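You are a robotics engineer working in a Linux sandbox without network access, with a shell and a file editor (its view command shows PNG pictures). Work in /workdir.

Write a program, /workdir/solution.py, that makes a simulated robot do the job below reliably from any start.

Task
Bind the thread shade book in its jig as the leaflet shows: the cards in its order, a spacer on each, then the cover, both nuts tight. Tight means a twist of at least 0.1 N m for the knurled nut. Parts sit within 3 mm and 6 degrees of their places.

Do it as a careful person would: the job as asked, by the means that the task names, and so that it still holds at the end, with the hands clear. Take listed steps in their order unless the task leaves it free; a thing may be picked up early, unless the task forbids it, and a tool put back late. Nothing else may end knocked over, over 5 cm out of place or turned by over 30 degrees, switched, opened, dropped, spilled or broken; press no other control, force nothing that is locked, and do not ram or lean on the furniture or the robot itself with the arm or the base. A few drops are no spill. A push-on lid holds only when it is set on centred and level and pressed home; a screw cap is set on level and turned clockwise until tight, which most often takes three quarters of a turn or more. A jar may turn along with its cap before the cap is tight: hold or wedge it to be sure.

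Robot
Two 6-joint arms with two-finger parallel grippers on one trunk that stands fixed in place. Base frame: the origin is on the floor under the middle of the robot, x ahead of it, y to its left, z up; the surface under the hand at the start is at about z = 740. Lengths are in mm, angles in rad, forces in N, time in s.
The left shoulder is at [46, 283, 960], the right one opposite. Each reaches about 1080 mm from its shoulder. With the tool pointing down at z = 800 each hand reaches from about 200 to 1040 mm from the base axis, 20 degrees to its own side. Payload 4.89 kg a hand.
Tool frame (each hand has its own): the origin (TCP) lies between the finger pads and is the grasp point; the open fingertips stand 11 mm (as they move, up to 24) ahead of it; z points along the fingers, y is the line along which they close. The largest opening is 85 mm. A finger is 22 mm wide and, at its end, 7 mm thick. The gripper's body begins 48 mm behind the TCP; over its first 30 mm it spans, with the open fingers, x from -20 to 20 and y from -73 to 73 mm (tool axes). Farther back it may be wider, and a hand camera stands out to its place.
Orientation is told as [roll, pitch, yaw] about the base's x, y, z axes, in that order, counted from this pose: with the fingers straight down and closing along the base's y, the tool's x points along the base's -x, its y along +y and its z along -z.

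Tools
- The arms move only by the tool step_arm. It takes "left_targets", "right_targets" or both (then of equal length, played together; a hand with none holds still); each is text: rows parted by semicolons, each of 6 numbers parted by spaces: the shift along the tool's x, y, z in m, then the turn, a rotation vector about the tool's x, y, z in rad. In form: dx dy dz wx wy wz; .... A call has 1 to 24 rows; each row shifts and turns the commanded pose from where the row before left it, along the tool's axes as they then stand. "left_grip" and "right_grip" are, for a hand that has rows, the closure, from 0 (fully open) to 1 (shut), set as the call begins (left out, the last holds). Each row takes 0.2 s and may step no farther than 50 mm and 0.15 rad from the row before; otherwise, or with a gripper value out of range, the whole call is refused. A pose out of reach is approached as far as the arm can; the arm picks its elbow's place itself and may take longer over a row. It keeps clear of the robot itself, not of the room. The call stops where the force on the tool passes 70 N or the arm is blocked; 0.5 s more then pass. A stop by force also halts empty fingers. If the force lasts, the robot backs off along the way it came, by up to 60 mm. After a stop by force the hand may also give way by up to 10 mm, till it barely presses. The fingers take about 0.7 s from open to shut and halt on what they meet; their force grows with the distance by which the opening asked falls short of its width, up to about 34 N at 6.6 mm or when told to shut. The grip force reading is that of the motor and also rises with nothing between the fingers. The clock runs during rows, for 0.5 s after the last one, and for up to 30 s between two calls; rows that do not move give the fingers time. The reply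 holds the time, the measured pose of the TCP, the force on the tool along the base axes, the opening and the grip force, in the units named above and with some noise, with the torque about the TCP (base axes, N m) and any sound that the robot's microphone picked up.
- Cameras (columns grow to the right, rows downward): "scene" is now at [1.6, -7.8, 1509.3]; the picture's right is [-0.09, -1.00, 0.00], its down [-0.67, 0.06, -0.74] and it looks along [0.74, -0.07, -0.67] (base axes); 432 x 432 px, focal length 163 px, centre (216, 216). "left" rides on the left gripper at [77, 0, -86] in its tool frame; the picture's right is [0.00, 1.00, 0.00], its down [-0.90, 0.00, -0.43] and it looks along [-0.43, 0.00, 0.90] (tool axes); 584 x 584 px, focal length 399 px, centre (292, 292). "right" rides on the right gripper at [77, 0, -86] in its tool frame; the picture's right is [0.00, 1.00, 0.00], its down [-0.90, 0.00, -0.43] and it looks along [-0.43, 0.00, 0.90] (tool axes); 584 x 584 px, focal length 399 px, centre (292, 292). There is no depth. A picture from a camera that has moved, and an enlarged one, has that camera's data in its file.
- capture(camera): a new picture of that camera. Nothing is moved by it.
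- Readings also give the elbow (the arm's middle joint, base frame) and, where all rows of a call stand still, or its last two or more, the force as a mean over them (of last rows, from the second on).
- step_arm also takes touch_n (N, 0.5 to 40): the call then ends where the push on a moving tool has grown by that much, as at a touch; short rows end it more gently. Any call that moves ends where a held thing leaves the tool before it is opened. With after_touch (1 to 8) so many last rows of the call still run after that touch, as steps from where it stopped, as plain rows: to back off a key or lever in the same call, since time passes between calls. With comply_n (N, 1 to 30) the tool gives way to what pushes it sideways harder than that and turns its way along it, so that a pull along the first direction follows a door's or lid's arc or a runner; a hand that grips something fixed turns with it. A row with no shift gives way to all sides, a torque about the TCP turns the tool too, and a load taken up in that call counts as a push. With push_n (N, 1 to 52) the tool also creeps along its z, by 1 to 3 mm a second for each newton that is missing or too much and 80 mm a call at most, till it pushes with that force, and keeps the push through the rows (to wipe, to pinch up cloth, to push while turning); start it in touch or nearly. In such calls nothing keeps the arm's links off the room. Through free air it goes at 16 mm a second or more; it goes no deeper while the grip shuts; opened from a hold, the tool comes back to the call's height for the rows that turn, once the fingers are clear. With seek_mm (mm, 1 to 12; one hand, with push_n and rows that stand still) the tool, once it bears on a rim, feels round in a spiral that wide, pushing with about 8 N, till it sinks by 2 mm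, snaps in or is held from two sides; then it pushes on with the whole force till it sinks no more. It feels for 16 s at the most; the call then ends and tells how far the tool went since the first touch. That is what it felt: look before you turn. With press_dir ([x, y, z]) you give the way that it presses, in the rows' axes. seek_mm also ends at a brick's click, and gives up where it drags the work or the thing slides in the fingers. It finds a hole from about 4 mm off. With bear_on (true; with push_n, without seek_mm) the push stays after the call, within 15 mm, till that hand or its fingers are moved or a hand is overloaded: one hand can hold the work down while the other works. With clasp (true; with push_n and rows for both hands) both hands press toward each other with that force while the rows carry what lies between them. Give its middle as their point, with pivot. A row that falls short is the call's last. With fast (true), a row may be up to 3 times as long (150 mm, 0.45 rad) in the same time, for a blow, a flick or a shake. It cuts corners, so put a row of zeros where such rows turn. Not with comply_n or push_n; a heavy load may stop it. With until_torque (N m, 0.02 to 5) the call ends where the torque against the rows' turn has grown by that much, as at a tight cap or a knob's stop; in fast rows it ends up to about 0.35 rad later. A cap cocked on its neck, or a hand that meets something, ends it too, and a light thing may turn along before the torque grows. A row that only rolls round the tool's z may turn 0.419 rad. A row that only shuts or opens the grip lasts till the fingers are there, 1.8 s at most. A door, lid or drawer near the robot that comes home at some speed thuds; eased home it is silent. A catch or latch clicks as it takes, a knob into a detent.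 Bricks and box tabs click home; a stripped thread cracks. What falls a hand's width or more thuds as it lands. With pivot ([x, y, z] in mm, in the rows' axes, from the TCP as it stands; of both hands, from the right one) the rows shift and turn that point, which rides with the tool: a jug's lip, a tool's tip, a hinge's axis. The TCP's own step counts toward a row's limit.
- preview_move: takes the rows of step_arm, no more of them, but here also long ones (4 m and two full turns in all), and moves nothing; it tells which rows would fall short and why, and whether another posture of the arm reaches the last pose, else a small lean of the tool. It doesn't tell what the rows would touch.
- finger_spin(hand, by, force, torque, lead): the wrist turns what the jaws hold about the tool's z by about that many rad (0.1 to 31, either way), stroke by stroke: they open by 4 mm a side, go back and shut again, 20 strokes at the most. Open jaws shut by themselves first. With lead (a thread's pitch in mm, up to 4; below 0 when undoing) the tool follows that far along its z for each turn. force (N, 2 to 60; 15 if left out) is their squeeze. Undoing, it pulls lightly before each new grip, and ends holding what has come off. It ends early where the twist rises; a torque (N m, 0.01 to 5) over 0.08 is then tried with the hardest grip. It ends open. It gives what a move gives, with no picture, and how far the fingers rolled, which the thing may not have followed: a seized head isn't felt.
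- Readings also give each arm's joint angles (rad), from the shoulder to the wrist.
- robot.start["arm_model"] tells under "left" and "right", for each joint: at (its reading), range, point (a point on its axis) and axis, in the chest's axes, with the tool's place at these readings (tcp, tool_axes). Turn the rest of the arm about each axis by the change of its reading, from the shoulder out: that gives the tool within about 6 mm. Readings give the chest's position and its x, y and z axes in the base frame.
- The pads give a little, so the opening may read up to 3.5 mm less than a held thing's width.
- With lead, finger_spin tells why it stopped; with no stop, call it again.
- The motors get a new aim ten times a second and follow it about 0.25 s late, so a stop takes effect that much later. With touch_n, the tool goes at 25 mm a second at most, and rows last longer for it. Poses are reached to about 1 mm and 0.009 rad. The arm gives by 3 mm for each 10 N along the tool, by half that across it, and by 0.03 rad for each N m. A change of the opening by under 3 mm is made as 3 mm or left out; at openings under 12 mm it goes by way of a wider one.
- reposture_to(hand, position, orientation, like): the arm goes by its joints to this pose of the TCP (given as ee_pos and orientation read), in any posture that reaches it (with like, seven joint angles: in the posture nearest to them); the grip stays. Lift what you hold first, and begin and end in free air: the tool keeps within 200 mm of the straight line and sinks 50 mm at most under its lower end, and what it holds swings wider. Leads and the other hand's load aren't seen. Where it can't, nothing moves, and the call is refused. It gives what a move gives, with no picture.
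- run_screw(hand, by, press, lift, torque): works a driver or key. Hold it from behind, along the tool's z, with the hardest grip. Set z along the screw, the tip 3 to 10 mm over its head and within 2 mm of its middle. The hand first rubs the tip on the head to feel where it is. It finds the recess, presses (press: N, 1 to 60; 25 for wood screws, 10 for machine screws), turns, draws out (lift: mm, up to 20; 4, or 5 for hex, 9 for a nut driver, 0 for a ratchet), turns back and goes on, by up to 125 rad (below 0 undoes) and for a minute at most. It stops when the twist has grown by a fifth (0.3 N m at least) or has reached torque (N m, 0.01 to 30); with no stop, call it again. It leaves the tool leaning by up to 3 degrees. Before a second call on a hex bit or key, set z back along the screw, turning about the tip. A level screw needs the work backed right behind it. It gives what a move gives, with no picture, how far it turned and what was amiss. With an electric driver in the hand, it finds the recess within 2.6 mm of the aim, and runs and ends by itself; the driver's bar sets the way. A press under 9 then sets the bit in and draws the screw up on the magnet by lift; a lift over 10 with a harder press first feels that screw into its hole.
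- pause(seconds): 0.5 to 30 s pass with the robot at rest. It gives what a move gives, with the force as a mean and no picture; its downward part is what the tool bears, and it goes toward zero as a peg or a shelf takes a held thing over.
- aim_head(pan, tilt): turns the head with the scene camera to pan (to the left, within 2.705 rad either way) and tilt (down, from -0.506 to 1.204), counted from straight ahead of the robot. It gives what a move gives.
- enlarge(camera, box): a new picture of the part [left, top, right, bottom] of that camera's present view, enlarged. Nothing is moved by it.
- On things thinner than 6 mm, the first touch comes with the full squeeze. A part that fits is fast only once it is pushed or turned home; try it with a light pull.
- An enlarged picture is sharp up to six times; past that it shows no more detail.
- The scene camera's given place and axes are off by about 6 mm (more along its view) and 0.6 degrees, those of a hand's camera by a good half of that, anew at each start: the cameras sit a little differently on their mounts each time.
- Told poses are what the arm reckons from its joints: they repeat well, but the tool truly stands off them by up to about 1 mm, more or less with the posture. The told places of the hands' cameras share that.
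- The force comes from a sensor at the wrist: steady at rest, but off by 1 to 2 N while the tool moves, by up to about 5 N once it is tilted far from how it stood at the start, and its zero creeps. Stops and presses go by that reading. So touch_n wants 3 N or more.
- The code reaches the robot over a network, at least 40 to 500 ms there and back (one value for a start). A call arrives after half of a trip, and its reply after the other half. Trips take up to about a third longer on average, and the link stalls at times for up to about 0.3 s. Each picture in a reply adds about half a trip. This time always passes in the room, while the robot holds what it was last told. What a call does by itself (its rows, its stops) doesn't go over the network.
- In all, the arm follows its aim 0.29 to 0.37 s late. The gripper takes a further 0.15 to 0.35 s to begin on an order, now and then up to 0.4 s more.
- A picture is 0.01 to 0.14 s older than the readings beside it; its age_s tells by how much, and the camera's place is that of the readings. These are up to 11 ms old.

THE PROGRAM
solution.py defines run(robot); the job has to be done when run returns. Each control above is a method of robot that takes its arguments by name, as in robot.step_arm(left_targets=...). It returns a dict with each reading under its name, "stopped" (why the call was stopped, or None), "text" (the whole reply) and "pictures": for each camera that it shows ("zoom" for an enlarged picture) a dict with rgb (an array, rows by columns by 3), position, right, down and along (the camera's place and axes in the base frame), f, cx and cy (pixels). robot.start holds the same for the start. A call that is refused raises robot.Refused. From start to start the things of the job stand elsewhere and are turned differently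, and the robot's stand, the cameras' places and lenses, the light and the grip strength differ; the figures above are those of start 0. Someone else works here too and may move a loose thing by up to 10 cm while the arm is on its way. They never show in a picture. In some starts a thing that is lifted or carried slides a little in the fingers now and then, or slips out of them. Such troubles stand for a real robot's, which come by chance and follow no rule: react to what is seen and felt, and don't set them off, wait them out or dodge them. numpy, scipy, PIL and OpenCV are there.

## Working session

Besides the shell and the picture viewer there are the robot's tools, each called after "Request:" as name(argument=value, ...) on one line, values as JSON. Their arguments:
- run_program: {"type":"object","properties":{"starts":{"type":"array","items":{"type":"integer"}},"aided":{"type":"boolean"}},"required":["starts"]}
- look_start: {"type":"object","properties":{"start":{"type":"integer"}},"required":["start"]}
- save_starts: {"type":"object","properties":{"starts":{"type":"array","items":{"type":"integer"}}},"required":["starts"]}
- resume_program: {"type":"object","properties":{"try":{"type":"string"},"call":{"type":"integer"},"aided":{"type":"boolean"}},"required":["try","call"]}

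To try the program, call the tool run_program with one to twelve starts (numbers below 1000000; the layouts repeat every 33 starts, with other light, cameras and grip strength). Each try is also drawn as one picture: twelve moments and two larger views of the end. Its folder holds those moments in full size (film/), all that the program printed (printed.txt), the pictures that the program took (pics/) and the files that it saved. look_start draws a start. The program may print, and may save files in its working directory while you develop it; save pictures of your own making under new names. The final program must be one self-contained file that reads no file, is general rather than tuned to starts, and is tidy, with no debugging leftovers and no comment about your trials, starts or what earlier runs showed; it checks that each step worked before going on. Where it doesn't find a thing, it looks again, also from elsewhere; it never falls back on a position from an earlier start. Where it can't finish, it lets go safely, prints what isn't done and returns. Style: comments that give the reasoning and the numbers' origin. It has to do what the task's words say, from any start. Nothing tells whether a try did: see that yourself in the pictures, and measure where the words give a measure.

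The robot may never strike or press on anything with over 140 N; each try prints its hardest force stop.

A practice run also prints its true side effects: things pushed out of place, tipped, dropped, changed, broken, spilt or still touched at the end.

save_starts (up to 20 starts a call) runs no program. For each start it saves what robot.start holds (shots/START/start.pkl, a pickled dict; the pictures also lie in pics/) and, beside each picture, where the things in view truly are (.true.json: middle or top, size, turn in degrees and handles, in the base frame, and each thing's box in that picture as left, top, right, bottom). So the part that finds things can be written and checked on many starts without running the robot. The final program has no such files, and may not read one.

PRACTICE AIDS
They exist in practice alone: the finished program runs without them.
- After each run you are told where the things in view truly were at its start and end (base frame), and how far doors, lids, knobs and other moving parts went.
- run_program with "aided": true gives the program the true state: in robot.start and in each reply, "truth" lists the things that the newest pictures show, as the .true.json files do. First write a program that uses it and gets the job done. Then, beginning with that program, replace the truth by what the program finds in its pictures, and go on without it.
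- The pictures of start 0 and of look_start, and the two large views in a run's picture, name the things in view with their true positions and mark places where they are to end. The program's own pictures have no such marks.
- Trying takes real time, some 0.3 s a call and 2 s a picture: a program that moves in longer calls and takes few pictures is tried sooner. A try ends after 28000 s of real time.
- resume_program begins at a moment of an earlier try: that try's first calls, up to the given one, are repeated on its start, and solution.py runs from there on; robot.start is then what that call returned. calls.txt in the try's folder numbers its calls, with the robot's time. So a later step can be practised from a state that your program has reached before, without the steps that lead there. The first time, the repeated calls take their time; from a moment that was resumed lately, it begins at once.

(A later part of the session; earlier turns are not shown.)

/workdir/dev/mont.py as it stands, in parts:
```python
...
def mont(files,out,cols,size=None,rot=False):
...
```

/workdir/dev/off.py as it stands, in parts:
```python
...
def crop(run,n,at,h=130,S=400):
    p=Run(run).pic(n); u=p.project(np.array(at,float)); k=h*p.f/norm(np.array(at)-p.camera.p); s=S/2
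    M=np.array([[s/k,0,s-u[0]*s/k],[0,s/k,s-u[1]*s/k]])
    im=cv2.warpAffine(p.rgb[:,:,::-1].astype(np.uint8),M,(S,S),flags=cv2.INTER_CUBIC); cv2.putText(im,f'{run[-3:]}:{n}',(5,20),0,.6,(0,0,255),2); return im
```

Request:
run_program(starts=[166,176,178,184,185,187,188,189,190,191,192,194])

```text
start 166: the program ran to its end; ended at 503 s after 240 calls; force stops 0; side effects: none; picture: runs/031_start166/film.png
truly, at the start (base frame, mm): red shade card middle [946.0, -183.0, 761.0], turned -84.0 degrees; spine spacer middle [726.0, -429.0, 760.0], turned -79.0 degrees; yellow shade card middle [938.0, 318.0, 761.0], turned -74.0 degrees; spine spacer middle [775.0, -420.0, 760.0], turned -79.0 degrees; green shade card middle [852.0, -193.0, 761.0], turned -84.0 degrees; spine spacer middle [824.0, -411.0, 760.0], turned -79.0 degrees; blue shade card middle [755.0, 266.0, 761.0], turned -74.0 degrees; spine spacer middle [874.0, -401.0, 760.0], turned -79.0 degrees; purple shade card middle [1041.0, -173.0, 761.0], turned -84.0 degrees; spine spacer middle [923.0, -392.0, 760.0], turned -79.0 degrees; stitched cover middle [847.0, 292.0, 761.0], turned -74.0 degrees; knurled nut middle [664.0, 288.0, 746.0], turned 26.0 degrees; knurled nut middle [771.0, 11.0, 746.0], turned -40.0 degrees; spacer rest middle [824.0, -411.0, 749.0], turned -79.0 degrees; right card rest middle [946.0, -183.0, 749.0], turned -84.0 degrees
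truly, at the end (base frame, mm): red shade card middle [862.0, 30.0, 755.0], turned -90.0 degrees; yellow shade card middle [861.0, 30.0, 760.0], turned -90.0 degrees; spine spacer middle [881.0, 30.0, 761.0], turned -91.0 degrees; green shade card middle [860.0, 31.0, 765.0], turned -90.0 degrees; spine spacer middle [881.0, 30.0, 766.0], turned -91.0 degrees; blue shade card middle [861.0, 30.0, 770.0], turned -90.0 degrees; spine spacer middle [882.0, 30.0, 771.0], turned -90.0 degrees; purple shade card middle [996.0, -175.0, 761.0], turned -80.0 degrees; spine spacer middle [923.0, -392.0, 760.0], turned -79.0 degrees; stitched cover middle [847.0, 292.0, 761.0], turned -74.0 degrees; knurled nut middle [771.0, 11.0, 746.0], turned -40.0 degrees; spacer rest middle [824.0, -411.0, 749.0], turned -79.0 degrees; left card rest middle [847.0, 292.0, 749.0], turned -74.0 degrees
Not done: the purple part is out of reach.

start 176: the program ran to its end; ended at 1233 s after 439 calls; force stops 0; side effects: none; picture: runs/031_start176/film.png
truly, at the start (base frame, mm): red shade card middle [901.0, -37.0, 761.0], turned -93.0 degrees; spine spacer middle [803.0, -259.0, 760.0], turned -86.0 degrees; yellow shade card middle [965.0, 374.0, 761.0], turned -85.0 degrees; spine spacer middle [853.0, -256.0, 760.0], turned -86.0 degrees; green shade card middle [806.0, -33.0, 761.0], turned -93.0 degrees; spine spacer middle [903.0, -253.0, 760.0], turned -86.0 degrees; blue shade card middle [776.0, 357.0, 761.0], turned -85.0 degrees; spine spacer middle [953.0, -250.0, 760.0], turned -86.0 degrees; purple shade card middle [996.0, -42.0, 761.0], turned -93.0 degrees; spine spacer middle [1003.0, -246.0, 760.0], turned -86.0 degrees; stitched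 cover middle [870.0, 365.0, 761.0], turned -85.0 degrees; knurled nut middle [977.0, 547.0, 746.0], turned 172.0 degrees; knurled nut middle [805.0, 524.0, 746.0], turned 116.0 degrees; left card rest middle [870.0, 365.0, 749.0], turned -85.0 degrees; back board middle [811.0, 180.0, 770.0], turned -90.0 degrees
truly, at the end (base frame, mm): red shade card middle [812.0, 179.0, 755.0], turned -90.0 degrees; yellow shade card middle [812.0, 180.0, 760.0], turned -90.0 degrees; purple shade card middle [812.0, 179.0, 775.0], turned -90.0 degrees; spine spacer middle [832.0, 179.0, 776.0], turned -90.0 degrees; stitched cover middle [812.0, 179.0, 779.0], turned -90.0 degrees; knurled nut middle [832.0, 130.0, 788.0], turned 111.0 degrees; knurled nut middle [832.0, 230.0, 788.0], turned 43.0 degrees; left card rest middle [870.0, 365.0, 749.0], turned -85.0 degrees

start 178: the program ran to its end; ended at 1378 s after 634 calls; force stops 0; side effects: none; picture: runs/031_start178/film.png
truly, at the start (base frame, mm): red shade card middle [827.0, -40.0, 761.0], turned -94.0 degrees; spine spacer middle [728.0, -238.0, 760.0], turned -115.0 degrees; yellow shade card middle [859.0, 409.0, 761.0], turned -79.0 degrees; spine spacer middle [774.0, -259.0, 760.0], turned -115.0 degrees; green shade card middle [733.0, -34.0, 761.0], turned -94.0 degrees; spine spacer middle [819.0, -280.0, 760.0], turned -115.0 degrees; blue shade card middle [673.0, 372.0, 761.0], turned -79.0 degrees; spine spacer middle [865.0, -300.0, 760.0], turned -115.0 degrees; purple shade card middle [922.0, -46.0, 761.0], turned -94.0 degrees; spine spacer middle [910.0, -321.0, 760.0], turned -115.0 degrees; stitched cover middle [766.0, 390.0, 761.0], turned -79.0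 degrees; knurled nut middle [678.0, 195.0, 746.0], turned 160.0 degrees; knurled nut middle [941.0, 538.0, 746.0], turned 94.0 degrees; spacer rest middle [819.0, -280.0, 749.0], turned -115.0 degrees; left card rest middle [766.0, 390.0, 749.0], turned -79.0 degrees; right card rest middle [827.0, -40.0, 749.0], turned -94.0 degrees
truly, at the end (base frame, mm): red shade card middle [811.0, 129.0, 755.0], turned -90.0 degrees; spine spacer middle [832.0, 130.0, 756.0], turned -90.0 degrees; yellow shade card middle [811.0, 129.0, 760.0], turned -90.0 degrees; spine spacer middle [833.0, 129.0, 761.0], turned -90.0 degrees; green shade card middle [812.0, 129.0, 765.0], turned -90.0 degrees; blue shade card middle [812.0, 129.0, 770.0], turned -90.0 degrees; spine spacer middle [832.0, 130.0, 771.0], turned -90.0 degrees; purple shade card middle [812.0, 129.0, 775.0], turned -90.0 degrees; spine spacer middle [832.0, 129.0, 776.0], turned -89.0 degrees; stitched cover middle [812.0, 129.0, 780.0], turned -90.0 degrees; knurled nut middle [832.0, 180.0, 788.0], turned 135.0 degrees; left card rest middle [766.0, 390.0, 749.0], turned -79.0 degrees; spacer rest middle [819.0, -280.0, 749.0], turned -115.0 degrees
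Not done: no nut could be set on the right post.

start 184: the program ran to its end; ended at 1157 s after 427 calls; force stops 0; side effects: none; picture: runs/031_start184/film.png
truly, at the start (base frame, mm): red shade card middle [805.0, -119.0, 761.0], turned -102.0 degrees; spine spacer middle [661.0, -337.0, 760.0], turned -94.0 degrees; yellow shade card middle [864.0, 266.0, 761.0], turned -99.0 degrees; spine spacer middle [711.0, -340.0, 760.0], turned -94.0 degrees; green shade card middle [713.0, -99.0, 761.0], turned -102.0 degrees; spine spacer middle [761.0, -343.0, 760.0], turned -94.0 degrees; blue shade card middle [676.0, 294.0, 761.0], turned -99.0 degrees; spine spacer middle [811.0, -347.0, 760.0], turned -94.0 degrees; purple shade card middle [898.0, -139.0, 761.0], turned -102.0 degrees; spine spacer middle [861.0, -350.0, 760.0], turned -94.0 degrees; stitched cover middle [770.0, 280.0, 761.0], turned -99.0 degrees; knurled nut middle [870.0, 108.0, 746.0], turned 40.0 degrees; knurled nut middle [914.0, 405.0, 746.0], turned -23.0 degrees; spacer rest middle [761.0, -343.0, 749.0], turned -94.0 degrees; left card rest middle [770.0, 280.0, 749.0], turned -99.0 degrees; right card rest middle [805.0, -119.0, 749.0], turned -102.0 degrees
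truly, at the end (base frame, mm): yellow shade card middle [812.0, 80.0, 760.0], turned -90.0 degrees; purple shade card middle [811.0, 79.0, 775.0], turned -90.0 degrees; stitched cover middle [811.0, 79.0, 779.0], turned -90.0 degrees; knurled nut middle [832.0, 129.0, 788.0], turned 91.0 degrees; knurled nut middle [832.0, 29.0, 788.0], turned -136.0 degrees; spacer rest middle [761.0, -343.0, 749.0], turned -94.0 degrees; left card rest middle [770.0, 280.0, 749.0], turned -99.0 degrees

start 185: the program ran to its end; ended at 1257 s after 425 calls; force stops 0; side effects: none; picture: runs/031_start185/film.png
truly, at the start (base frame, mm): red shade card middle [844.0, -46.0, 761.0], turned -81.0 degrees; spine spacer middle [727.0, -274.0, 760.0], turned -114.0 degrees; yellow shade card middle [898.0, 361.0, 761.0], turned -94.0 degrees; spine spacer middle [773.0, -294.0, 760.0], turned -114.0 degrees; green shade card middle [750.0, -60.0, 761.0], turned -81.0 degrees; spine spacer middle [818.0, -315.0, 760.0], turned -114.0 degrees; blue shade card middle [708.0, 375.0, 761.0], turned -94.0 degrees; spine spacer middle [864.0, -335.0, 760.0], turned -114.0 degrees; purple shade card middle [938.0, -32.0, 761.0], turned -81.0 degrees; spine spacer middle [910.0, -356.0, 760.0], turned -114.0 degrees; stitched cover middle [803.0, 368.0, 761.0], turned -94.0 degrees; knurled nut middle [984.0, 448.0, 746.0], turned -68.0 degrees; knurled nut middle [814.0, 252.0, 746.0], turned -88.0 degrees; spacer rest middle [818.0, -315.0, 749.0], turned -114.0 degrees; back board middle [811.0, 130.0, 770.0], turned -90.0 degrees; left card rest middle [803.0, 368.0, 749.0], turned -94.0 degrees
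truly, at the end (base frame, mm): yellow shade card middle [811.0, 130.0, 760.0], turned -90.0 degrees; purple shade card middle [811.0, 130.0, 775.0], turned -89.0 degrees; spine spacer middle [832.0, 129.0, 776.0], turned -89.0 degrees; stitched cover middle [811.0, 129.0, 779.0], turned -90.0 degrees; knurled nut middle [832.0, 80.0, 788.0], turned -117.0 degrees; knurled nut middle [831.0, 180.0, 788.0], turned -111.0 degrees; left card rest middle [803.0, 368.0, 749.0], turned -94.0 degrees; spacer rest middle [818.0, -315.0, 749.0], turned -114.0 degrees

start 187: the program ran to its end; ended at 1134 s after 449 calls; force stops 0; side effects: none; picture: runs/031_start187/film.png
truly, at the start (base frame, mm): red shade card middle [802.0, -192.0, 761.0], turned -93.0 degrees; spine spacer middle [789.0, -370.0, 760.0], turned -97.0 degrees; yellow shade card middle [941.0, 169.0, 761.0], turned -103.0 degrees; spine spacer middle [838.0, -375.0, 760.0], turned -97.0 degrees; green shade card middle [707.0, -186.0, 761.0], turned -93.0 degrees; spine spacer middle [888.0, -381.0, 760.0], turned -97.0 degrees; blue shade card middle [756.0, 212.0, 761.0], turned -103.0 degrees; spine spacer middle [938.0, -387.0, 760.0], turned -97.0 degrees; purple shade card middle [897.0, -197.0, 761.0], turned -93.0 degrees; spine spacer middle [987.0, -393.0, 760.0], turned -97.0 degrees; stitched cover middle [849.0, 190.0, 761.0], turned -103.0 degrees; knurled nut middle [827.0, 314.0, 746.0], turned 0.0 degrees; knurled nut middle [633.0, 355.0, 746.0], turned 40.0 degrees; spacer rest middle [888.0, -381.0, 749.0], turned -97.0 degrees; right card rest middle [802.0, -192.0, 749.0], turned -93.0 degrees
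truly, at the end (base frame, mm): yellow shade card middle [812.0, -20.0, 760.0], turned -90.0 degrees; purple shade card middle [811.0, -20.0, 775.0], turned -90.0 degrees; stitched cover middle [811.0, -20.0, 779.0], turned -90.0 degrees; knurled nut middle [832.0, -70.0, 788.0], turned 178.0 degrees; spacer rest middle [888.0, -381.0, 749.0], turned -97.0 degrees; right card rest middle [802.0, -192.0, 749.0], turned -93.0 degrees

start 188: the program ran to its end; ended at 1108 s after 428 calls; force stops 0; side effects: none; picture: runs/031_start188/film.png
truly, at the start (base frame, mm): red shade card middle [889.0, -27.0, 761.0], turned -82.0 degrees; spine spacer middle [710.0, -293.0, 760.0], turned -69.0 degrees; yellow shade card middle [902.0, 366.0, 761.0], turned -94.0 degrees; spine spacer middle [757.0, -276.0, 760.0], turned -69.0 degrees; green shade card middle [795.0, -40.0, 761.0], turned -82.0 degrees; spine spacer middle [803.0, -258.0, 760.0], turned -69.0 degrees; blue shade card middle [713.0, 378.0, 761.0], turned -94.0 degrees; spine spacer middle [850.0, -240.0, 760.0], turned -69.0 degrees; purple shade card middle [984.0, -14.0, 761.0], turned -82.0 degrees; spine spacer middle [897.0, -223.0, 760.0], turned -69.0 degrees; stitched cover middle [807.0, 372.0, 761.0], turned -94.0 degrees; knurled nut middle [894.0, 201.0, 746.0], turned -78.0 degrees; spacer rest middle [803.0, -258.0, 749.0], turned -69.0 degrees; left card rest middle [807.0, 372.0, 749.0], turned -94.0 degrees; back board middle [811.0, 180.0, 770.0], turned -90.0 degrees; right card rest middle [889.0, -27.0, 749.0], turned -82.0 degrees
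truly, at the end (base frame, mm): red shade card middle [811.0, 179.0, 755.0], turned -90.0 degrees; yellow shade card middle [812.0, 180.0, 760.0], turned -89.0 degrees; purple shade card middle [811.0, 180.0, 775.0], turned -90.0 degrees; stitched cover middle [812.0, 179.0, 779.0], turned -90.0 degrees; knurled nut middle [832.0, 130.0, 788.0], turned 158.0 degrees; knurled nut middle [832.0, 230.0, 788.0], turned -170.0 degrees; left card rest middle [807.0, 372.0, 749.0], turned -94.0 degrees; spacer rest middle [803.0, -258.0, 749.0], turned -69.0 degrees

start 189: the program ran to its end; ended at 1154 s after 412 calls; force stops 0; side effects: none; picture: runs/031_start189/film.png
truly, at the start (base frame, mm): red shade card middle [829.0, -174.0, 761.0], turned -87.0 degrees; spine spacer middle [671.0, -408.0, 760.0], turned -70.0 degrees; yellow shade card middle [900.0, 279.0, 761.0], turned -81.0 degrees; spine spacer middle [718.0, -391.0, 760.0], turned -70.0 degrees; green shade card middle [734.0, -179.0, 761.0], turned -87.0 degrees; spine spacer middle [765.0, -374.0, 760.0], turned -70.0 degrees; blue shade card middle [712.0, 249.0, 761.0], turned -81.0 degrees; spine spacer middle [812.0, -357.0, 760.0], turned -70.0 degrees; purple shade card middle [924.0, -169.0, 761.0], turned -87.0 degrees; spine spacer middle [859.0, -341.0, 760.0], turned -70.0 degrees; stitched cover middle [806.0, 264.0, 761.0], turned -81.0 degrees; knurled nut middle [659.0, 412.0, 746.0], turned -69.0 degrees; left card rest middle [806.0, 264.0, 749.0], turned -81.0 degrees; spacer rest middle [765.0, -374.0, 749.0], turned -70.0 degrees; back board middle [811.0, 30.0, 770.0], turned -90.0 degrees; right card rest middle [829.0, -174.0, 749.0],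 turned -87.0 degrees
truly, at the end (base frame, mm): red shade card middle [811.0, 29.0, 755.0], turned -90.0 degrees; spine spacer middle [831.0, 30.0, 756.0], turned -90.0 degrees; yellow shade card middle [812.0, 30.0, 760.0], turned -91.0 degrees; spine spacer middle [831.0, 29.0, 761.0], turned -90.0 degrees; green shade card middle [811.0, 29.0, 765.0], turned -90.0 degrees; spine spacer middle [831.0, 30.0, 766.0], turned -90.0 degrees; blue shade card middle [811.0, 30.0, 770.0], turned -91.0 degrees; spine spacer middle [832.0, 29.0, 771.0], turned -90.0 degrees; purple shade card middle [811.0, 29.0, 775.0], turned -91.0 degrees; spine spacer middle [832.0, 30.0, 776.0], turned -90.0 degrees; stitched cover middle [811.0, 30.0, 779.0], turned -91.0 degrees; knurled nut middle [832.0, 79.0, 788.0], turned -107.0 degrees; knurled nut middle [831.0, -21.0, 788.0], turned -115.0 degrees; spacer rest middle [765.0, -374.0, 749.0], turned -70.0 degrees; left card rest middle [806.0, 264.0, 749.0], turned -81.0 degrees

start 190: the program ran to its end; ended at 1060 s after 418 calls; force stops 0; side effects: none; picture: runs/031_start190/film.png
truly, at the start (base frame, mm): red shade card middle [860.0, -67.0, 761.0], turned -92.0 degrees; spine spacer middle [714.0, -322.0, 760.0], turned -79.0 degrees; yellow shade card middle [957.0, 314.0, 761.0], turned -101.0 degrees; spine spacer middle [763.0, -313.0, 760.0], turned -79.0 degrees; green shade card middle [765.0, -64.0, 761.0], turned -92.0 degrees; spine spacer middle [812.0, -304.0, 760.0], turned -79.0 degrees; blue shade card middle [771.0, 352.0, 761.0], turned -101.0 degrees; spine spacer middle [861.0, -295.0, 760.0], turned -79.0 degrees; purple shade card middle [955.0, -70.0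, 761.0], turned -92.0 degrees; spine spacer middle [911.0, -286.0, 760.0], turned -79.0 degrees; stitched cover middle [864.0, 333.0, 761.0], turned -101.0 degrees; knurled nut middle [765.0, 140.0, 746.0], turned 100.0 degrees; spacer rest middle [812.0, -304.0, 749.0], turned -79.0 degrees; right card rest middle [860.0, -67.0, 749.0], turned -92.0 degrees
truly, at the end (base frame, mm): red shade card middle [861.0, 129.0, 755.0], turned -91.0 degrees; yellow shade card middle [861.0, 130.0, 760.0], turned -91.0 degrees; green shade card middle [861.0, 129.0, 765.0], turned -91.0 degrees; blue shade card middle [861.0, 129.0, 770.0], turned -91.0 degrees; purple shade card middle [861.0, 129.0, 775.0], turned -91.0 degrees; stitched cover middle [861.0, 130.0, 779.0], turned -91.0 degrees; knurled nut middle [881.0, 79.0, 788.0], turned -14.0 degrees; knurled nut middle [882.0, 179.0, 788.0], turned 145.0 degrees; spacer rest middle [812.0, -304.0, 749.0], turned -79.0 degrees; left card rest middle [864.0, 333.0, 749.0], turned -101.0 degrees

start 191: the program ran to its end; ended at 1239 s after 445 calls; force stops 0; side effects: none; picture: runs/031_start191/film.png
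truly, at the start (base frame, mm): red shade card middle [847.0, -111.0, 761.0], turned -99.0 degrees; spine spacer middle [738.0, -327.0, 760.0], turned -98.0 degrees; yellow shade card middle [860.0, 299.0, 761.0], turned -75.0 degrees; spine spacer middle [787.0, -334.0, 760.0], turned -98.0 degrees; green shade card middle [753.0, -95.0, 761.0], turned -99.0 degrees; spine spacer middle [837.0, -340.0, 760.0], turned -98.0 degrees; blue shade card middle [676.0, 251.0, 761.0], turned -75.0 degrees; spine spacer middle [886.0, -347.0, 760.0], turned -98.0 degrees; purple shade card middle [941.0, -126.0, 761.0], turned -99.0 degrees; spine spacer middle [936.0, -354.0, 760.0], turned -98.0 degrees; stitched cover middle [768.0, 275.0, 761.0], turned -75.0 degrees; knurled nut middle [738.0, 410.0, 746.0], turned 15.0 degrees; left card rest middle [768.0, 275.0, 749.0], turned -75.0 degrees; spacer rest middle [837.0, -340.0, 749.0], turned -98.0 degrees; back board middle [811.0, 80.0, 770.0], turned -90.0 degrees; right card rest middle [847.0, -111.0, 749.0], turned -99.0 degrees
truly, at the end (base frame, mm): purple shade card middle [811.0, 79.0, 775.0], turned -90.0 degrees; stitched cover middle [811.0, 80.0, 779.0], turned -90.0 degrees; knurled nut middle [832.0, 30.0, 788.0], turned -174.0 degrees; knurled nut middle [831.0, 130.0, 788.0], turned -43.0 degrees; left card rest middle [768.0, 275.0, 749.0], turned -75.0 degrees; spacer rest middle [837.0, -340.0, 749.0], turned -98.0 degrees

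start 192: the program ran to its end; ended at 1184 s after 498 calls; force stops 0; side effects: none; picture: runs/031_start192/film.png
truly, at the start (base frame, mm): red shade card middle [794.0, -98.0, 761.0], turned -99.0 degrees; spine spacer middle [741.0, -363.0, 760.0], turned -65.0 degrees; yellow shade card middle [966.0, 264.0, 761.0], turned -88.0 degrees; spine spacer middle [786.0, -342.0, 760.0], turned -65.0 degrees; green shade card middle [700.0, -83.0, 761.0], turned -99.0 degrees; spine spacer middle [831.0, -320.0, 760.0], turned -65.0 degrees; blue shade card middle [776.0, 256.0, 761.0], turned -88.0 degrees; spine spacer middle [876.0, -299.0, 760.0], turned -65.0 degrees; purple shade card middle [888.0, -113.0, 761.0], turned -99.0 degrees; spine spacer middle [922.0, -278.0, 760.0], turned -65.0 degrees; stitched cover middle [871.0, 260.0, 761.0], turned -88.0 degrees; knurled nut middle [628.0, 328.0, 746.0], turned -63.0 degrees; back board middle [811.0, 80.0, 770.0], turned -90.0 degrees; left card rest middle [871.0, 260.0, 749.0], turned -88.0 degrees; right card rest middle [794.0, -98.0, 749.0], turned -99.0 degrees
truly, at the end (base frame, mm): red shade card middle [810.0, 79.0, 755.0], turned -91.0 degrees; spine spacer middle [831.0, 80.0, 756.0], turned -91.0 degrees; yellow shade card middle [811.0, 81.0, 760.0], turned -91.0 degrees; spine spacer middle [831.0, 79.0, 761.0], turned -90.0 degrees; green shade card middle [811.0, 79.0, 765.0], turned -90.0 degrees; blue shade card middle [811.0, 80.0, 770.0], turned -91.0 degrees; purple shade card middle [810.0, 79.0, 775.0], turned -91.0 degrees; stitched cover middle [811.0, 81.0, 779.0], turned -91.0 degrees; knurled nut middle [831.0, 30.0, 788.0], turned -102.0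 degrees; knurled nut middle [832.0, 130.0, 788.0], turned -101.0 degrees; spacer rest middle [831.0, -320.0, 749.0], turned -65.0 degrees; left card rest middle [871.0, 260.0, 749.0], turned -88.0 degrees

start 194: the program ran to its end; ended at 1256 s after 435 calls; force stops 0; side effects: none; picture: runs/031_start194/film.png
truly, at the start (base frame, mm): red shade card middle [757.0, -149.0, 761.0], turned -89.0 degrees; spine spacer middle [780.0, -325.0, 760.0], turned -90.0 degrees; yellow shade card middle [941.0, 282.0, 761.0], turned -90.0 degrees; spine spacer middle [830.0, -324.0, 760.0], turned -90.0 degrees; green shade card middle [662.0, -150.0, 761.0], turned -89.0 degrees; spine spacer middle [880.0, -324.0, 760.0], turned -90.0 degrees; blue shade card middle [751.0, 283.0, 761.0], turned -90.0 degrees; spine spacer middle [930.0, -324.0, 760.0], turned -90.0 degrees; purple shade card middle [852.0, -148.0, 761.0], turned -89.0 degrees; spine spacer middle [980.0, -323.0, 760.0], turned -90.0 degrees; stitched cover middle [846.0, 283.0, 761.0], turned -90.0 degrees; knurled nut middle [818.0, 409.0, 746.0], turned 47.0 degrees; right card rest middle [757.0, -149.0, 749.0], turned -89.0 degrees; spacer rest middle [880.0, -324.0, 749.0], turned -90.0 degrees; back board middle [811.0, 80.0, 770.0], turned -90.0 degrees
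truly, at the end (base frame, mm): yellow shade card middle [812.0, 79.0, 760.0], turned -90.0 degrees; stitched cover middle [811.0, 79.0, 779.0], turned -90.0 degrees; knurled nut middle [832.0, 29.0, 788.0], turned 113.0 degrees; knurled nut middle [832.0, 129.0, 788.0], turned -51.0 degrees; left card rest middle [846.0, 283.0, 749.0], turned -90.0 degrees; spacer rest middle [880.0, -324.0, 749.0], turned -90.0 degrees; right card rest middle [757.0, -149.0, 749.0], turned -89.0 degrees
```

```bash
cd /workdir && for s in 166 176 178 184 185 187 188 189 190 191 192 194; do echo "== $s"; grep -E 'SHORT|False|< confirm None|< pick_nut None|> survey|> put_back|> rest_nut|held thing|INJECT|drag_clear|> turn_over|upside_down True|> draw_nearer' runs/031_start$s/trace.txt | grep -v 'upside_down False' | cut -c1-130 | head -24; done
```

```text
== 166
[37 83] > survey (spacer,cover,red,yellow,green,blue,purple,nut)
[229 471] > draw_nearer purple <1042.7,-175.0,759.0 y0.104 t0.000> 100
== 176
[37 83] > survey (spacer,cover,red,yellow,green,blue,purple,nut)
[228 479] > draw_nearer purple <995.3,-45.3,759.0 y-0.063 t0.000> 45
[237 504] > draw_nearer purple <972.7,-40.1,759.0 y-0.064 t0.000> 25
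[264 559] > draw_nearer spacer <1002.1,-249.1,759.0 y0.054 t0.000> 50
[353 873] > rest_nut L <-3.6,0.0,29.3 y-0.001 t2.941> right post
[361 893]   INJECT flip <811.4,180.4,782.5 y-0.003 t0.000>
[361 893] > turn_over <811.4,180.4,782.5 y-0.003 t0.000>
[381 952]   upside_down True
[381 952] > turn_over <811.6,180.3,782.5 y-0.003 t0.000>
[397 996] < pick_nut None
== 178
[37 74] > survey (spacer,cover,red,yellow,green,blue,purple,nut)
[336 735] > rest_nut L <-0.6,0.0,27.6 y-0.005 t3.140> right post
[344 754]   INJECT flip <810.6,129.5,782.7 y-0.005 t0.000>
[344 754] > turn_over <810.6,129.5,782.7 y-0.005 t0.000>
[356 784]    step_arm l (802.40,115.90,843.70) F (0.00,-1.60,-4.30) gap 10.10 STOP stopped in row 1 (left hand): the held thing le
[360 797] < pick_nut None
[360 797] > survey (nut)
[406 892] < set_nut False
[406 892] > rest_nut L <0.0,0.0,27.2 y-0.002 t3.141> right post
[414 908] < pick_nut None
[414 908] > survey (nut)
[434 955] < pick_nut None
[434 955] > survey (nut)
[480 1052] < set_nut False
[480 1052] > rest_nut L <-0.6,0.0,27.7 y-0.001 t3.140> right post
[514 1116] < set_nut False
[514 1116] > rest_nut L <0.2,0.0,28.1 y-0.002 t3.139> right post
[522 1132] < pick_nut None
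[522 1132] > survey (nut)
[541 1176] < pick_nut None
[541 1176] > survey (nut)
[560 1219] < pick_nut None
[560 1219] > survey (nut)
[604 1307] < set_nut False
== 184
[37 79] > survey (spacer,cover,red,yellow,green,blue,purple,nut)
[345 803] > rest_nut L <-0.3,0.0,27.8 y0.002 t3.140> right post
[353 822]   INJECT flip <809.3,78.7,782.3 y-0.012 t0.000>
[353 822] > turn_over <809.3,78.7,782.3 y-0.012 t0.000>
[373 878]   upside_down True
[373 878] > turn_over <808.6,78.3,782.3 y-0.012 t0.000>
[389 920] < pick_nut None
== 185
[37 88] > survey (spacer,cover,red,yellow,green,blue,purple,nut)
[332 860] > rest_nut L <-3.4,0.0,28.9 y0.004 t2.940> right post
[340 882]   INJECT flip <810.5,129.4,782.8 y-0.010 t0.000>
[340 882] > turn_over <810.5,129.4,782.8 y-0.010 t0.000>
[360 943]   upside_down True
[360 943] > turn_over <810.0,128.8,782.8 y-0.010 t0.000>
[376 989] < pick_nut None
== 187
[47 100] > survey (spacer,cover,red,yellow,green,blue,purple,nut)
[105 237] > draw_nearer yellow <942.2,169.8,759.0 y-0.246 t0.000> 15
[272 499] > draw_nearer spacer <986.4,-391.1,759.0 y-0.111 t0.000> 15
[359 784] > rest_nut L <-3.2,0.0,28.5 y-0.002 t2.945> right post
[360 786]    step_arm l (654.20,309.70,850.40) F (0.30,0.40,0.80) gap 8.00 STOP stopped in row 5 (left hand): the held thing left 
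[360 786] < rest_nut False
[362 788] > survey (nut)
[382 834]   upside_down True
[387 844] < pick_nut (L,<-3.4,0.0,29.1 y-0.004 t2.939>,False)
[387 844] > rest_nut L <-3.4,0.0,29.1 y-0.004 t2.939> right post
[395 863]   upside_down True
[395 863] > turn_over <809.6,-20.4,783.0 y-0.013 t0.000>
[410 899] < pick_nut None
== 188
[37 74] > survey (spacer,cover,red,yellow,green,blue,purple,nut)
[234 434] > draw_nearer purple <984.3,-15.1,759.0 y0.133 t0.000> 40
[341 765] > rest_nut L <-0.2,0.0,27.2 y-0.000 t3.141> right post
[349 783]   INJECT flip <811.9,180.8,782.5 y-0.004 t0.000>
[349 783] > turn_over <811.9,180.8,782.5 y-0.004 t0.000>
[369 837]   upside_down True
[369 837] > turn_over <812.3,180.1,782.5 y-0.004 t0.000>
[385 877] < pick_nut None
== 189
[37 75] > survey (spacer,cover,red,yellow,green,blue,purple,nut)
[326 753] > rest_nut L <-0.3,0.0,27.3 y0.002 t3.139> right post
[334 771]   INJECT flip <810.0,30.0,782.5 y-0.009 t0.000>
[334 771] > turn_over <810.0,30.0,782.5 y-0.009 t0.000>
[354 826]   upside_down True
[354 826] > turn_over <809.8,30.3,782.5 y-0.009 t0.000>
[370 865] < pick_nut None
== 190
[37 72] > survey (spacer,cover,red,yellow,green,blue,purple,nut)
[328 678] > rest_nut L <0.2,0.0,27.1 y0.003 t3.138> right post
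[336 696]   INJECT flip <859.2,129.7,782.4 y-0.006 t0.000>
[336 696] > turn_over <859.2,129.7,782.4 y-0.006 t0.000>
[356 749]   upside_down True
[356 749] > turn_over <857.8,129.7,782.4 y-0.006 t0.000>
[372 789] < pick_nut None
== 191
[37 78] > survey (spacer,cover,red,yellow,green,blue,purple,nut)
[308 605] < set_nut False
[308 605] > rest_nut L <0.2,0.0,26.9 y0.000 t3.138> left post
[354 849] > rest_nut L <-0.3,0.0,27.2 y-0.001 t3.140> right post
[362 868]   INJECT flip <808.9,78.2,782.8 y-0.004 t0.000>
[362 868] > turn_over <808.9,78.2,782.8 y-0.004 t0.000>
[382 924]   upside_down True
[382 924] > turn_over <808.3,78.3,782.8 y-0.004 t0.000>
[398 967] < pick_nut None
== 192
[37 70] > survey (spacer,cover,red,yellow,green,blue,purple,nut)
[249 418] < thread False
[249 418] > put_back R spacer <10.8,0.0,21.6 y-1.575 t2.971> <875.6,-298.1,759.0 y0.435 t0.000>
[391 770] < pick_nut None
[391 770] > survey (nut)
[416 824] > rest_nut L <0.2,0.0,27.4 y-0.003 t3.139> right post
[423 836]   INJECT flip <810.5,81.5,782.5 y-0.011 t0.000>
[423 836] > turn_over <810.5,81.5,782.5 y-0.011 t0.000>
[441 880]   upside_down True
[441 880] > turn_over <810.1,81.5,782.5 y-0.011 t0.000>
[456 916] < pick_nut None
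== 194
[37 85] > survey (spacer,cover,red,yellow,green,blue,purple,nut)
[248 522] > draw_nearer spacer <979.1,-326.8,759.0 y-0.007 t0.000> 15
[306 632] < set_nut False
[306 632] > rest_nut L <0.2,0.0,27.5 y0.001 t3.140> left post
[349 871] > rest_nut L <0.2,0.0,27.3 y-0.001 t3.140> right post
[357 893]   INJECT flip <809.9,79.2,782.8 y-0.006 t0.000>
[357 893] > turn_over <809.9,79.2,782.8 y-0.006 t0.000>
[377 953]   upside_down True
[377 953] > turn_over <809.0,77.7,782.8 y-0.006 t0.000>
[393 998] < pick_nut None
```

```bash
cd /workdir && awk -F'[][ ]' '$2>=225' runs/031_start166/trace.txt | cut -c1-200 | head -50; cat dev/off.py
```

```text
[225 467]    step_arm r (882.60,32.60,799.50) F (0.80,-0.10,2.70) gap 0.00 STOP stopped in row 8 (right hand): the force on the tool changed by as much as 
[227 470] < feel_top 772.40
[229 471]   sight R pic229 <862.0,30.9,752.0 y-0.011 t0.000> 
[229 471]   measure pic229 spacer <882.2,30.2,771.6 y-0.015 t0.002> sh 0.89 d [-0.1 -0.5 -1.4] [-2.  0. -5.]
[229 471] < seated True
[229 471] < add None
[229 471] > add purple
[229 471] > pick purple
[229 471] > draw_nearer purple <1042.7,-175.0,759.0 y0.104 t0.000> 100
[229 471] > confirm R purple <1042.7,-175.0,759.0 y0.104 t0.000> <1029.6,-176.4,854.2 y0.104 t2.705> 56.00
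[231 476]   measure pic231 purple <1041.2,-172.4,761.1 y0.103 t0.014> sh 0.98 d [-1.2  2.8  2.1] [  7. -12.  -1.]
[231 476] < confirm <1041.2,-172.4,759.0 y0.103 t0.000>
[232 481]    step_arm r (1028.00,-173.70,793.60) F (1.00,-1.10,0.00) gap 56.00 
[233 483]    step_arm r (1027.80,-173.80,787.70) F (0.50,-1.00,0.80) gap 56.30 STOP stopped in row 7 (right hand): the force on the tool changed by as much as 
[235 490]    step_arm r (926.20,-184.60,786.10) F (1.20,-0.50,1.10) gap 56.00 
[236 491] < draw_nearer None
[236 491] < pick None
[236 491] > pick purple
[236 491] > confirm R purple <939.2,-183.0,759.0 y0.103 t0.000> <940.5,-196.4,834.6 y-1.468 t2.967> 66.00
[238 496]   measure pic238 purple <953.5,-176.7,756.4 y0.113 t0.004> sh 0.31 d [15.   4.7 -2.6] [-1.  4. 10.]
[238 496]   measure pic238 purple <943.9,-188.5,737.6 y0.162 t0.002> sh 0.29 d [ 4.2 -0.9 -2.4] [ 2.  0. 59.]
[238 496]   measure pic238 purple <995.2,-175.0,766.2 y0.144 t0.054> sh 0.96 d [56.6  2.2  7.2] [-43.  32.  40.]
[238 496]   measure pic238 purple <992.8,-174.5,771.6 y0.116 t0.119> sh 0.92 d [ 13.9   4.  -13.7] [-76. -54.  23.]
[238 496]   measure pic238 purple <997.2,-175.0,761.2 y0.164 t0.006> sh 0.93 d [ 9.7 10.4 -0.4] [  23. -123.   79.]
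[238 496] < confirm <995.2,-175.0,766.2 y0.144 t0.054>
[238 496] < pick None
[238 496] > pick purple
[240 503] end
import pickle,sys,glob,time
sys.path.insert(0,'dev'); from mont import mont
exec(''.join(open(f).read() for f in sorted(glob.glob('src/*.py'))))
np.set_printoptions(precision=2,suppress=True,linewidth=200)
def load8(s):
    log,T,st=pickle.load(open(f'runs/008_start{s}/log.pkl','rb'))
    class R: start=st
    A={h:Arm(R,h) for h in('left','right')}
    def pic(i):
        tag,h,shot,rd,tr,_=log[i]; a=A[h]
        p=Picture(shot,a.white,a.correction,told_pose(shot)@a.mount.inv(),rd[h+'_finger_gap']); a.white=p.white
        return p
    pic(0);pic(2)
    return log,T,A,pic
NAME={**{c:c+' shade card' for c in COLOURS},'cover':'stitched cover','spacer':'spine spacer','nut':'knurled nut','jig':'back board'}
def calib(log,A,pic,h,J):
    idx=[i for i,l in enumerate(log) if l[0]=='jig' and l[1]==h]
    A[h].correction=Pose(); P=[pic(i) for i in idx]
    return P,idx
def draw(p,kind,pose,k=1.5,corr=Pose()):
    im=cv2.resize(p.rgb[:,:,::-1].astype(np.uint8),None,fx=k,fy=k,interpolation=cv2.INTER_CUBIC)
    cam=p.camera@corr
    pts,_,_=outline(kind,pose.inv()@cam.p)
    for u in p.project(pose@pts,cam): cv2.circle(im,tuple(np.int32(np.clip((u+.5)*k,-99,9999))),1,(0,255,0) if kind!='green' else (0,0,255),-1)
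    return im
def calib_all(s):
    log,T,A,pic=load8(s); J=level([*T['back board'][0]['centre'][:2],PLATE]); out={}
    for h in A:
        P,idx=calib(log,A,pic,h,J)
        seen=[climb(p,'jig',J,(8,8,5,0,0,.03)) for p in P]
        corners=dots((-29,29),(-75,75),3)
        d=np.r_[10,10,.3,.002,.002,.05,4,4,6,.01,.01,.01]
        def res(x):
            x=x*d
            return np.r_[np.concatenate([(p.project(J.nudged(x[:6])@corners,p.camera.nudged(x[6:]))-p.project(q@corners)).ravel()/2 for p,(q,_) in zip(P,seen)]),x/d]
        x=least_squares(res,np.zeros(12)).x*d
        A[h].correction=c0=Pose().nudged(x[6:]); P=[pic(i) for i in idx]
        f=fit(P,'jig',J.nudged(x[:6]).at_height(PLATE),np.r_[3,3,.3,.002,.002,.03,4,4,4,.01,.01,.01])
        A[h].correction=c0@f.correction
        out[h]=(f.pose,[pic(i) for i in idx])
    return log,T,A,pic,out
class Run:
    """Pictures of a traced run, by call number."""
    def __init__(s,name):
        s.dir=sorted(glob.glob(f'runs/{name}*'))[-1] if not name.startswith('runs') else name
        s.info=pickle.load(open(s.dir+'/pics.pkl','rb'))
        files=[f for f in sorted(glob.glob(s.dir+'/pics/*.png'),key=lambda f:int(f.split('/')[-1].split('_')[0])) if not f.split('/')[-1].startswith('000') and f.endswith(('left.png','right.png'))]
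        s.files={d['n']:f for d,f in zip(s.info,files[-len(s.info):])}; s.by={d['n']:d for d in s.info}
    def pic(s,n):
        d=s.by[n]; p=Picture.__new__(Picture); p.rgb=cv2.imread(s.files[n])[:,:,::-1].astype(np.float32); p.f=d['f']; p.centre=d['c']; p.camera=Pose(*d['cam']); p.tool=Pose(*d['tool']); p.gap=d['gap']; p.white=d['white']; p.fits=d['fits']; p.n=n; return p
    def show(s,ns,out='/tmp/m.png',cols=4,size=400,crop=None,fits=True):
        ims=[]
        for n in ns:
            p=s.pic(n); im=cv2.resize(p.rgb[:,:,::-1].astype(np.uint8),None,fx=2,fy=2,interpolation=cv2.INTER_CUBIC)
            for kind,g,D,r,sh in (p.fits if fits else []):
                r=Pose(*r)
                for u in p.project(r@outline(kind,r.inv()@p.camera.p)[0]): cv2.circle(im,tuple(np.int32(np.clip((u+.5)*2,-99,9999))),2,(255,0,255),-1)
            if crop: im=im[crop[1]*2:crop[3]*2,crop[0]*2:crop[2]*2].copy()
            cv2.putText(im,str(n),(8,40),0,1.4,(0,0,255),2); ims.append(im)
        mont(ims,out,cols,size)
COL=dict(red=(0,0,255),yellow=(0,220,255),green=(0,200,0),blue=(255,60,0),purple=(200,0,160),pale=(255,255,255),buff=(-120,-120,0),table=(90,90,90))
def classim(p): return sum(p.classes[k][...,None]*np.array(c) for k,c in COL.items()).clip(0,255).astype(np.uint8)
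def warm(p):
    b=(cv2.GaussianBlur(p.rgb,(0,0),1)+3)/(p.white+3); return np.log(b[...,0]/b[...,2])
def crop(run,n,at,h=130,S=400):
    p=Run(run).pic(n); u=p.project(np.array(at,float)); k=h*p.f/norm(np.array(at)-p.camera.p); s=S/2
    M=np.array([[s/k,0,s-u[0]*s/k],[0,s/k,s-u[1]*s/k]])
    im=cv2.warpAffine(p.rgb[:,:,::-1].astype(np.uint8),M,(S,S),flags=cv2.INTER_CUBIC); cv2.putText(im,f'{run[-3:]}:{n}',(5,20),0,.6,(0,0,255),2); return im
```

```bash
cd /workdir && awk -F'[][ ]' '$2>=344 && $2<=436' runs/031_start178/trace.txt | cut -c1-200 | head -120
```

```text
[344 754]   measure pic344 nut <810.6,129.5,783.0 y-0.005 t0.000> sh 1.00 d [0.1 1.  0.3] [0. 0. 0.]
[344 754]   INJECT flip <810.6,129.5,782.7 y-0.005 t0.000>
[344 754] > turn_over <810.6,129.5,782.7 y-0.005 t0.000>
[348 769]    step_arm l (802.80,116.00,804.90) F (0.10,-1.40,-4.10) gap 25.20 
[351 776]    step_arm l (818.10,143.20,809.00) F (0.60,0.90,0.70) gap 16.70 
[354 782]    step_arm l (803.10,115.00,813.20) F (0.00,-1.40,-4.20) gap 25.60 STOP stopped in row 2 (left hand): the force on the tool changed by as much as w
[356 784]    step_arm l (802.40,115.90,843.70) F (0.00,-1.60,-4.30) gap 10.10 STOP stopped in row 1 (left hand): the held thing left the tool; the commanded p
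[356 784] < turn_over None
[356 784] > fasten right post
[356 784] > pick_nut right post
[360 797]   measure pic360 nut <809.9,127.6,782.7 y-0.005 t0.000> sh 0.62 d [-0.6 -0.9  0.1] [0. 0. 0.]
[360 797]   measure pic360 nut <810.2,128.2,792.5 y-0.005 t0.000> sh 0.69 d [-0.2 -0.3  9.8] [0. 0. 0.]
[360 797] < pick_nut None
[360 797] > pick_nut right post
[360 797] > survey (nut)
[376 833] < survey None {spacer:() cover:() red:() yellow:() green:() blue:() purple:() nut:(<810.3,126.9,782.7 y-0.050 t0.000>)}
[380 845]   measure pic380 nut <811.7,126.1,782.6 y-0.050 t0.000> sh 0.72 d [ 1.5 -0.8 -0.1] [0. 0. 0.]
[380 845]   upside_down False
[380 845] > plan_nut pic380 <811.7,126.1,782.7 y-0.050 t0.000> right post
[380 845] < plan_nut (L,<811.7,126.1,782.7 y1.391 t0.000>,<0.0,0.0,27.4 y-0.000 t3.142>)
[383 853]   measure pic383 nut <810.3,126.8,782.6 y1.391 t0.000> sh 0.79 d [ 0.4  1.5 -0. ] [0. 0. 0.]
[385 857]    step_arm l (809.80,126.80,810.20) F (1.20,-0.60,0.10) gap 25.60 
[386 859] < pick_nut (L,<0.0,0.0,27.2 y-0.002 t3.141>,True)
[386 859] > set_nut L <0.0,0.0,27.2 y-0.002 t3.141> right post
[388 861]   sight L pic388 <811.4,128.5,749.7 y-0.001 t0.000> 
[388 861]   measure pic388 nut <830.2,87.1,808.6 y1.564 t0.004> sh 0.92 d [ 0.3  0.9 -0.1] [0. 0. 0.]
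[393 868]    step_arm l (833.40,78.00,818.10) F (0.80,-0.60,0.80) gap 19.30 STOP stopped in row 4 (left hand): the force on the tool changed by as much as w
[395 873]    step_arm l (832.70,77.70,817.80) F (0.20,-0.60,2.70) gap 16.70 
[396 875]    step_arm l (832.70,77.70,817.90) F (1.30,-0.30,1.20) gap 16.70 STOP stopped in row 4 (left hand): the force on the tool changed by as much as w
[398 880]    step_arm l (833.10,77.90,817.80) F (1.60,-2.00,2.90) gap 16.70 
[399 881]    step_arm l (833.00,78.00,817.90) F (1.50,-0.80,1.50) gap 16.70 STOP stopped in row 3 (left hand): the force on the tool changed by as much as w
[401 886]    step_arm l (832.40,77.90,817.80) F (1.70,-1.10,2.00) gap 16.70 
[402 888]    step_arm l (832.40,78.00,817.90) F (1.30,-0.10,0.80) gap 16.70 STOP stopped in row 3 (left hand): the force on the tool changed by as much as w
[405 892]    step_arm l (828.60,78.50,818.00) F (0.90,-0.20,-0.20) gap 16.70 
[406 892] < set_nut False
[406 892] > rest_nut L <0.0,0.0,27.2 y-0.002 t3.141> right post
[408 897]    step_arm l (811.40,128.70,809.50) F (0.70,-0.40,0.80) gap 16.70 STOP stopped in row 10 (left hand): the force on the tool changed by as much as 
[409 898] < rest_nut True
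[411 901] > pick_nut right post
[414 908]   measure pic414 nut <811.6,127.4,782.7 y-0.001 t0.000> sh 0.56 d [ 0.1 -1.   0. ] [0. 0. 0.]
[414 908]   measure pic414 nut <813.0,127.4,765.2 y-0.001 t0.000> sh 0.66 d [  1.6  -1.  -17.5] [0. 0. 0.]
[414 908] < pick_nut None
[414 908] > pick_nut right post
[414 908] > survey (nut)
[430 943] < survey None {spacer:() cover:() red:() yellow:() green:() blue:() purple:() nut:(<810.9,128.6,783.4 y-0.050 t0.000>)}
[434 955]   measure pic434 nut <811.4,127.1,783.5 y-0.050 t0.000> sh 0.69 d [ 0.6 -1.5  0.1] [0. 0. 0.]
[434 955]   measure pic434 nut <812.9,127.3,762.0 y-0.050 t0.000> sh 0.69 d [  2.   -1.1 -21.4] [0. 0. 0.]
[434 955] < pick_nut None
[434 955] > pick_nut right post
[434 955] > survey (nut)
```

```bash
cd /workdir && cat > /tmp/a.py <<'E'
exec(open('dev/off.py').read())
ims=[crop('031_start166',231,(1000,-175,760),130,480),crop('031_start166',238,(980,-175,760),130,480)]
ims+=[crop('031_start178',n,(811,128,788),30,480) for n in (360,380,383,414)]
mont(ims,'/tmp/m.png',3,480)
E
python3 /tmp/a.py
```

```text
(no output)
```

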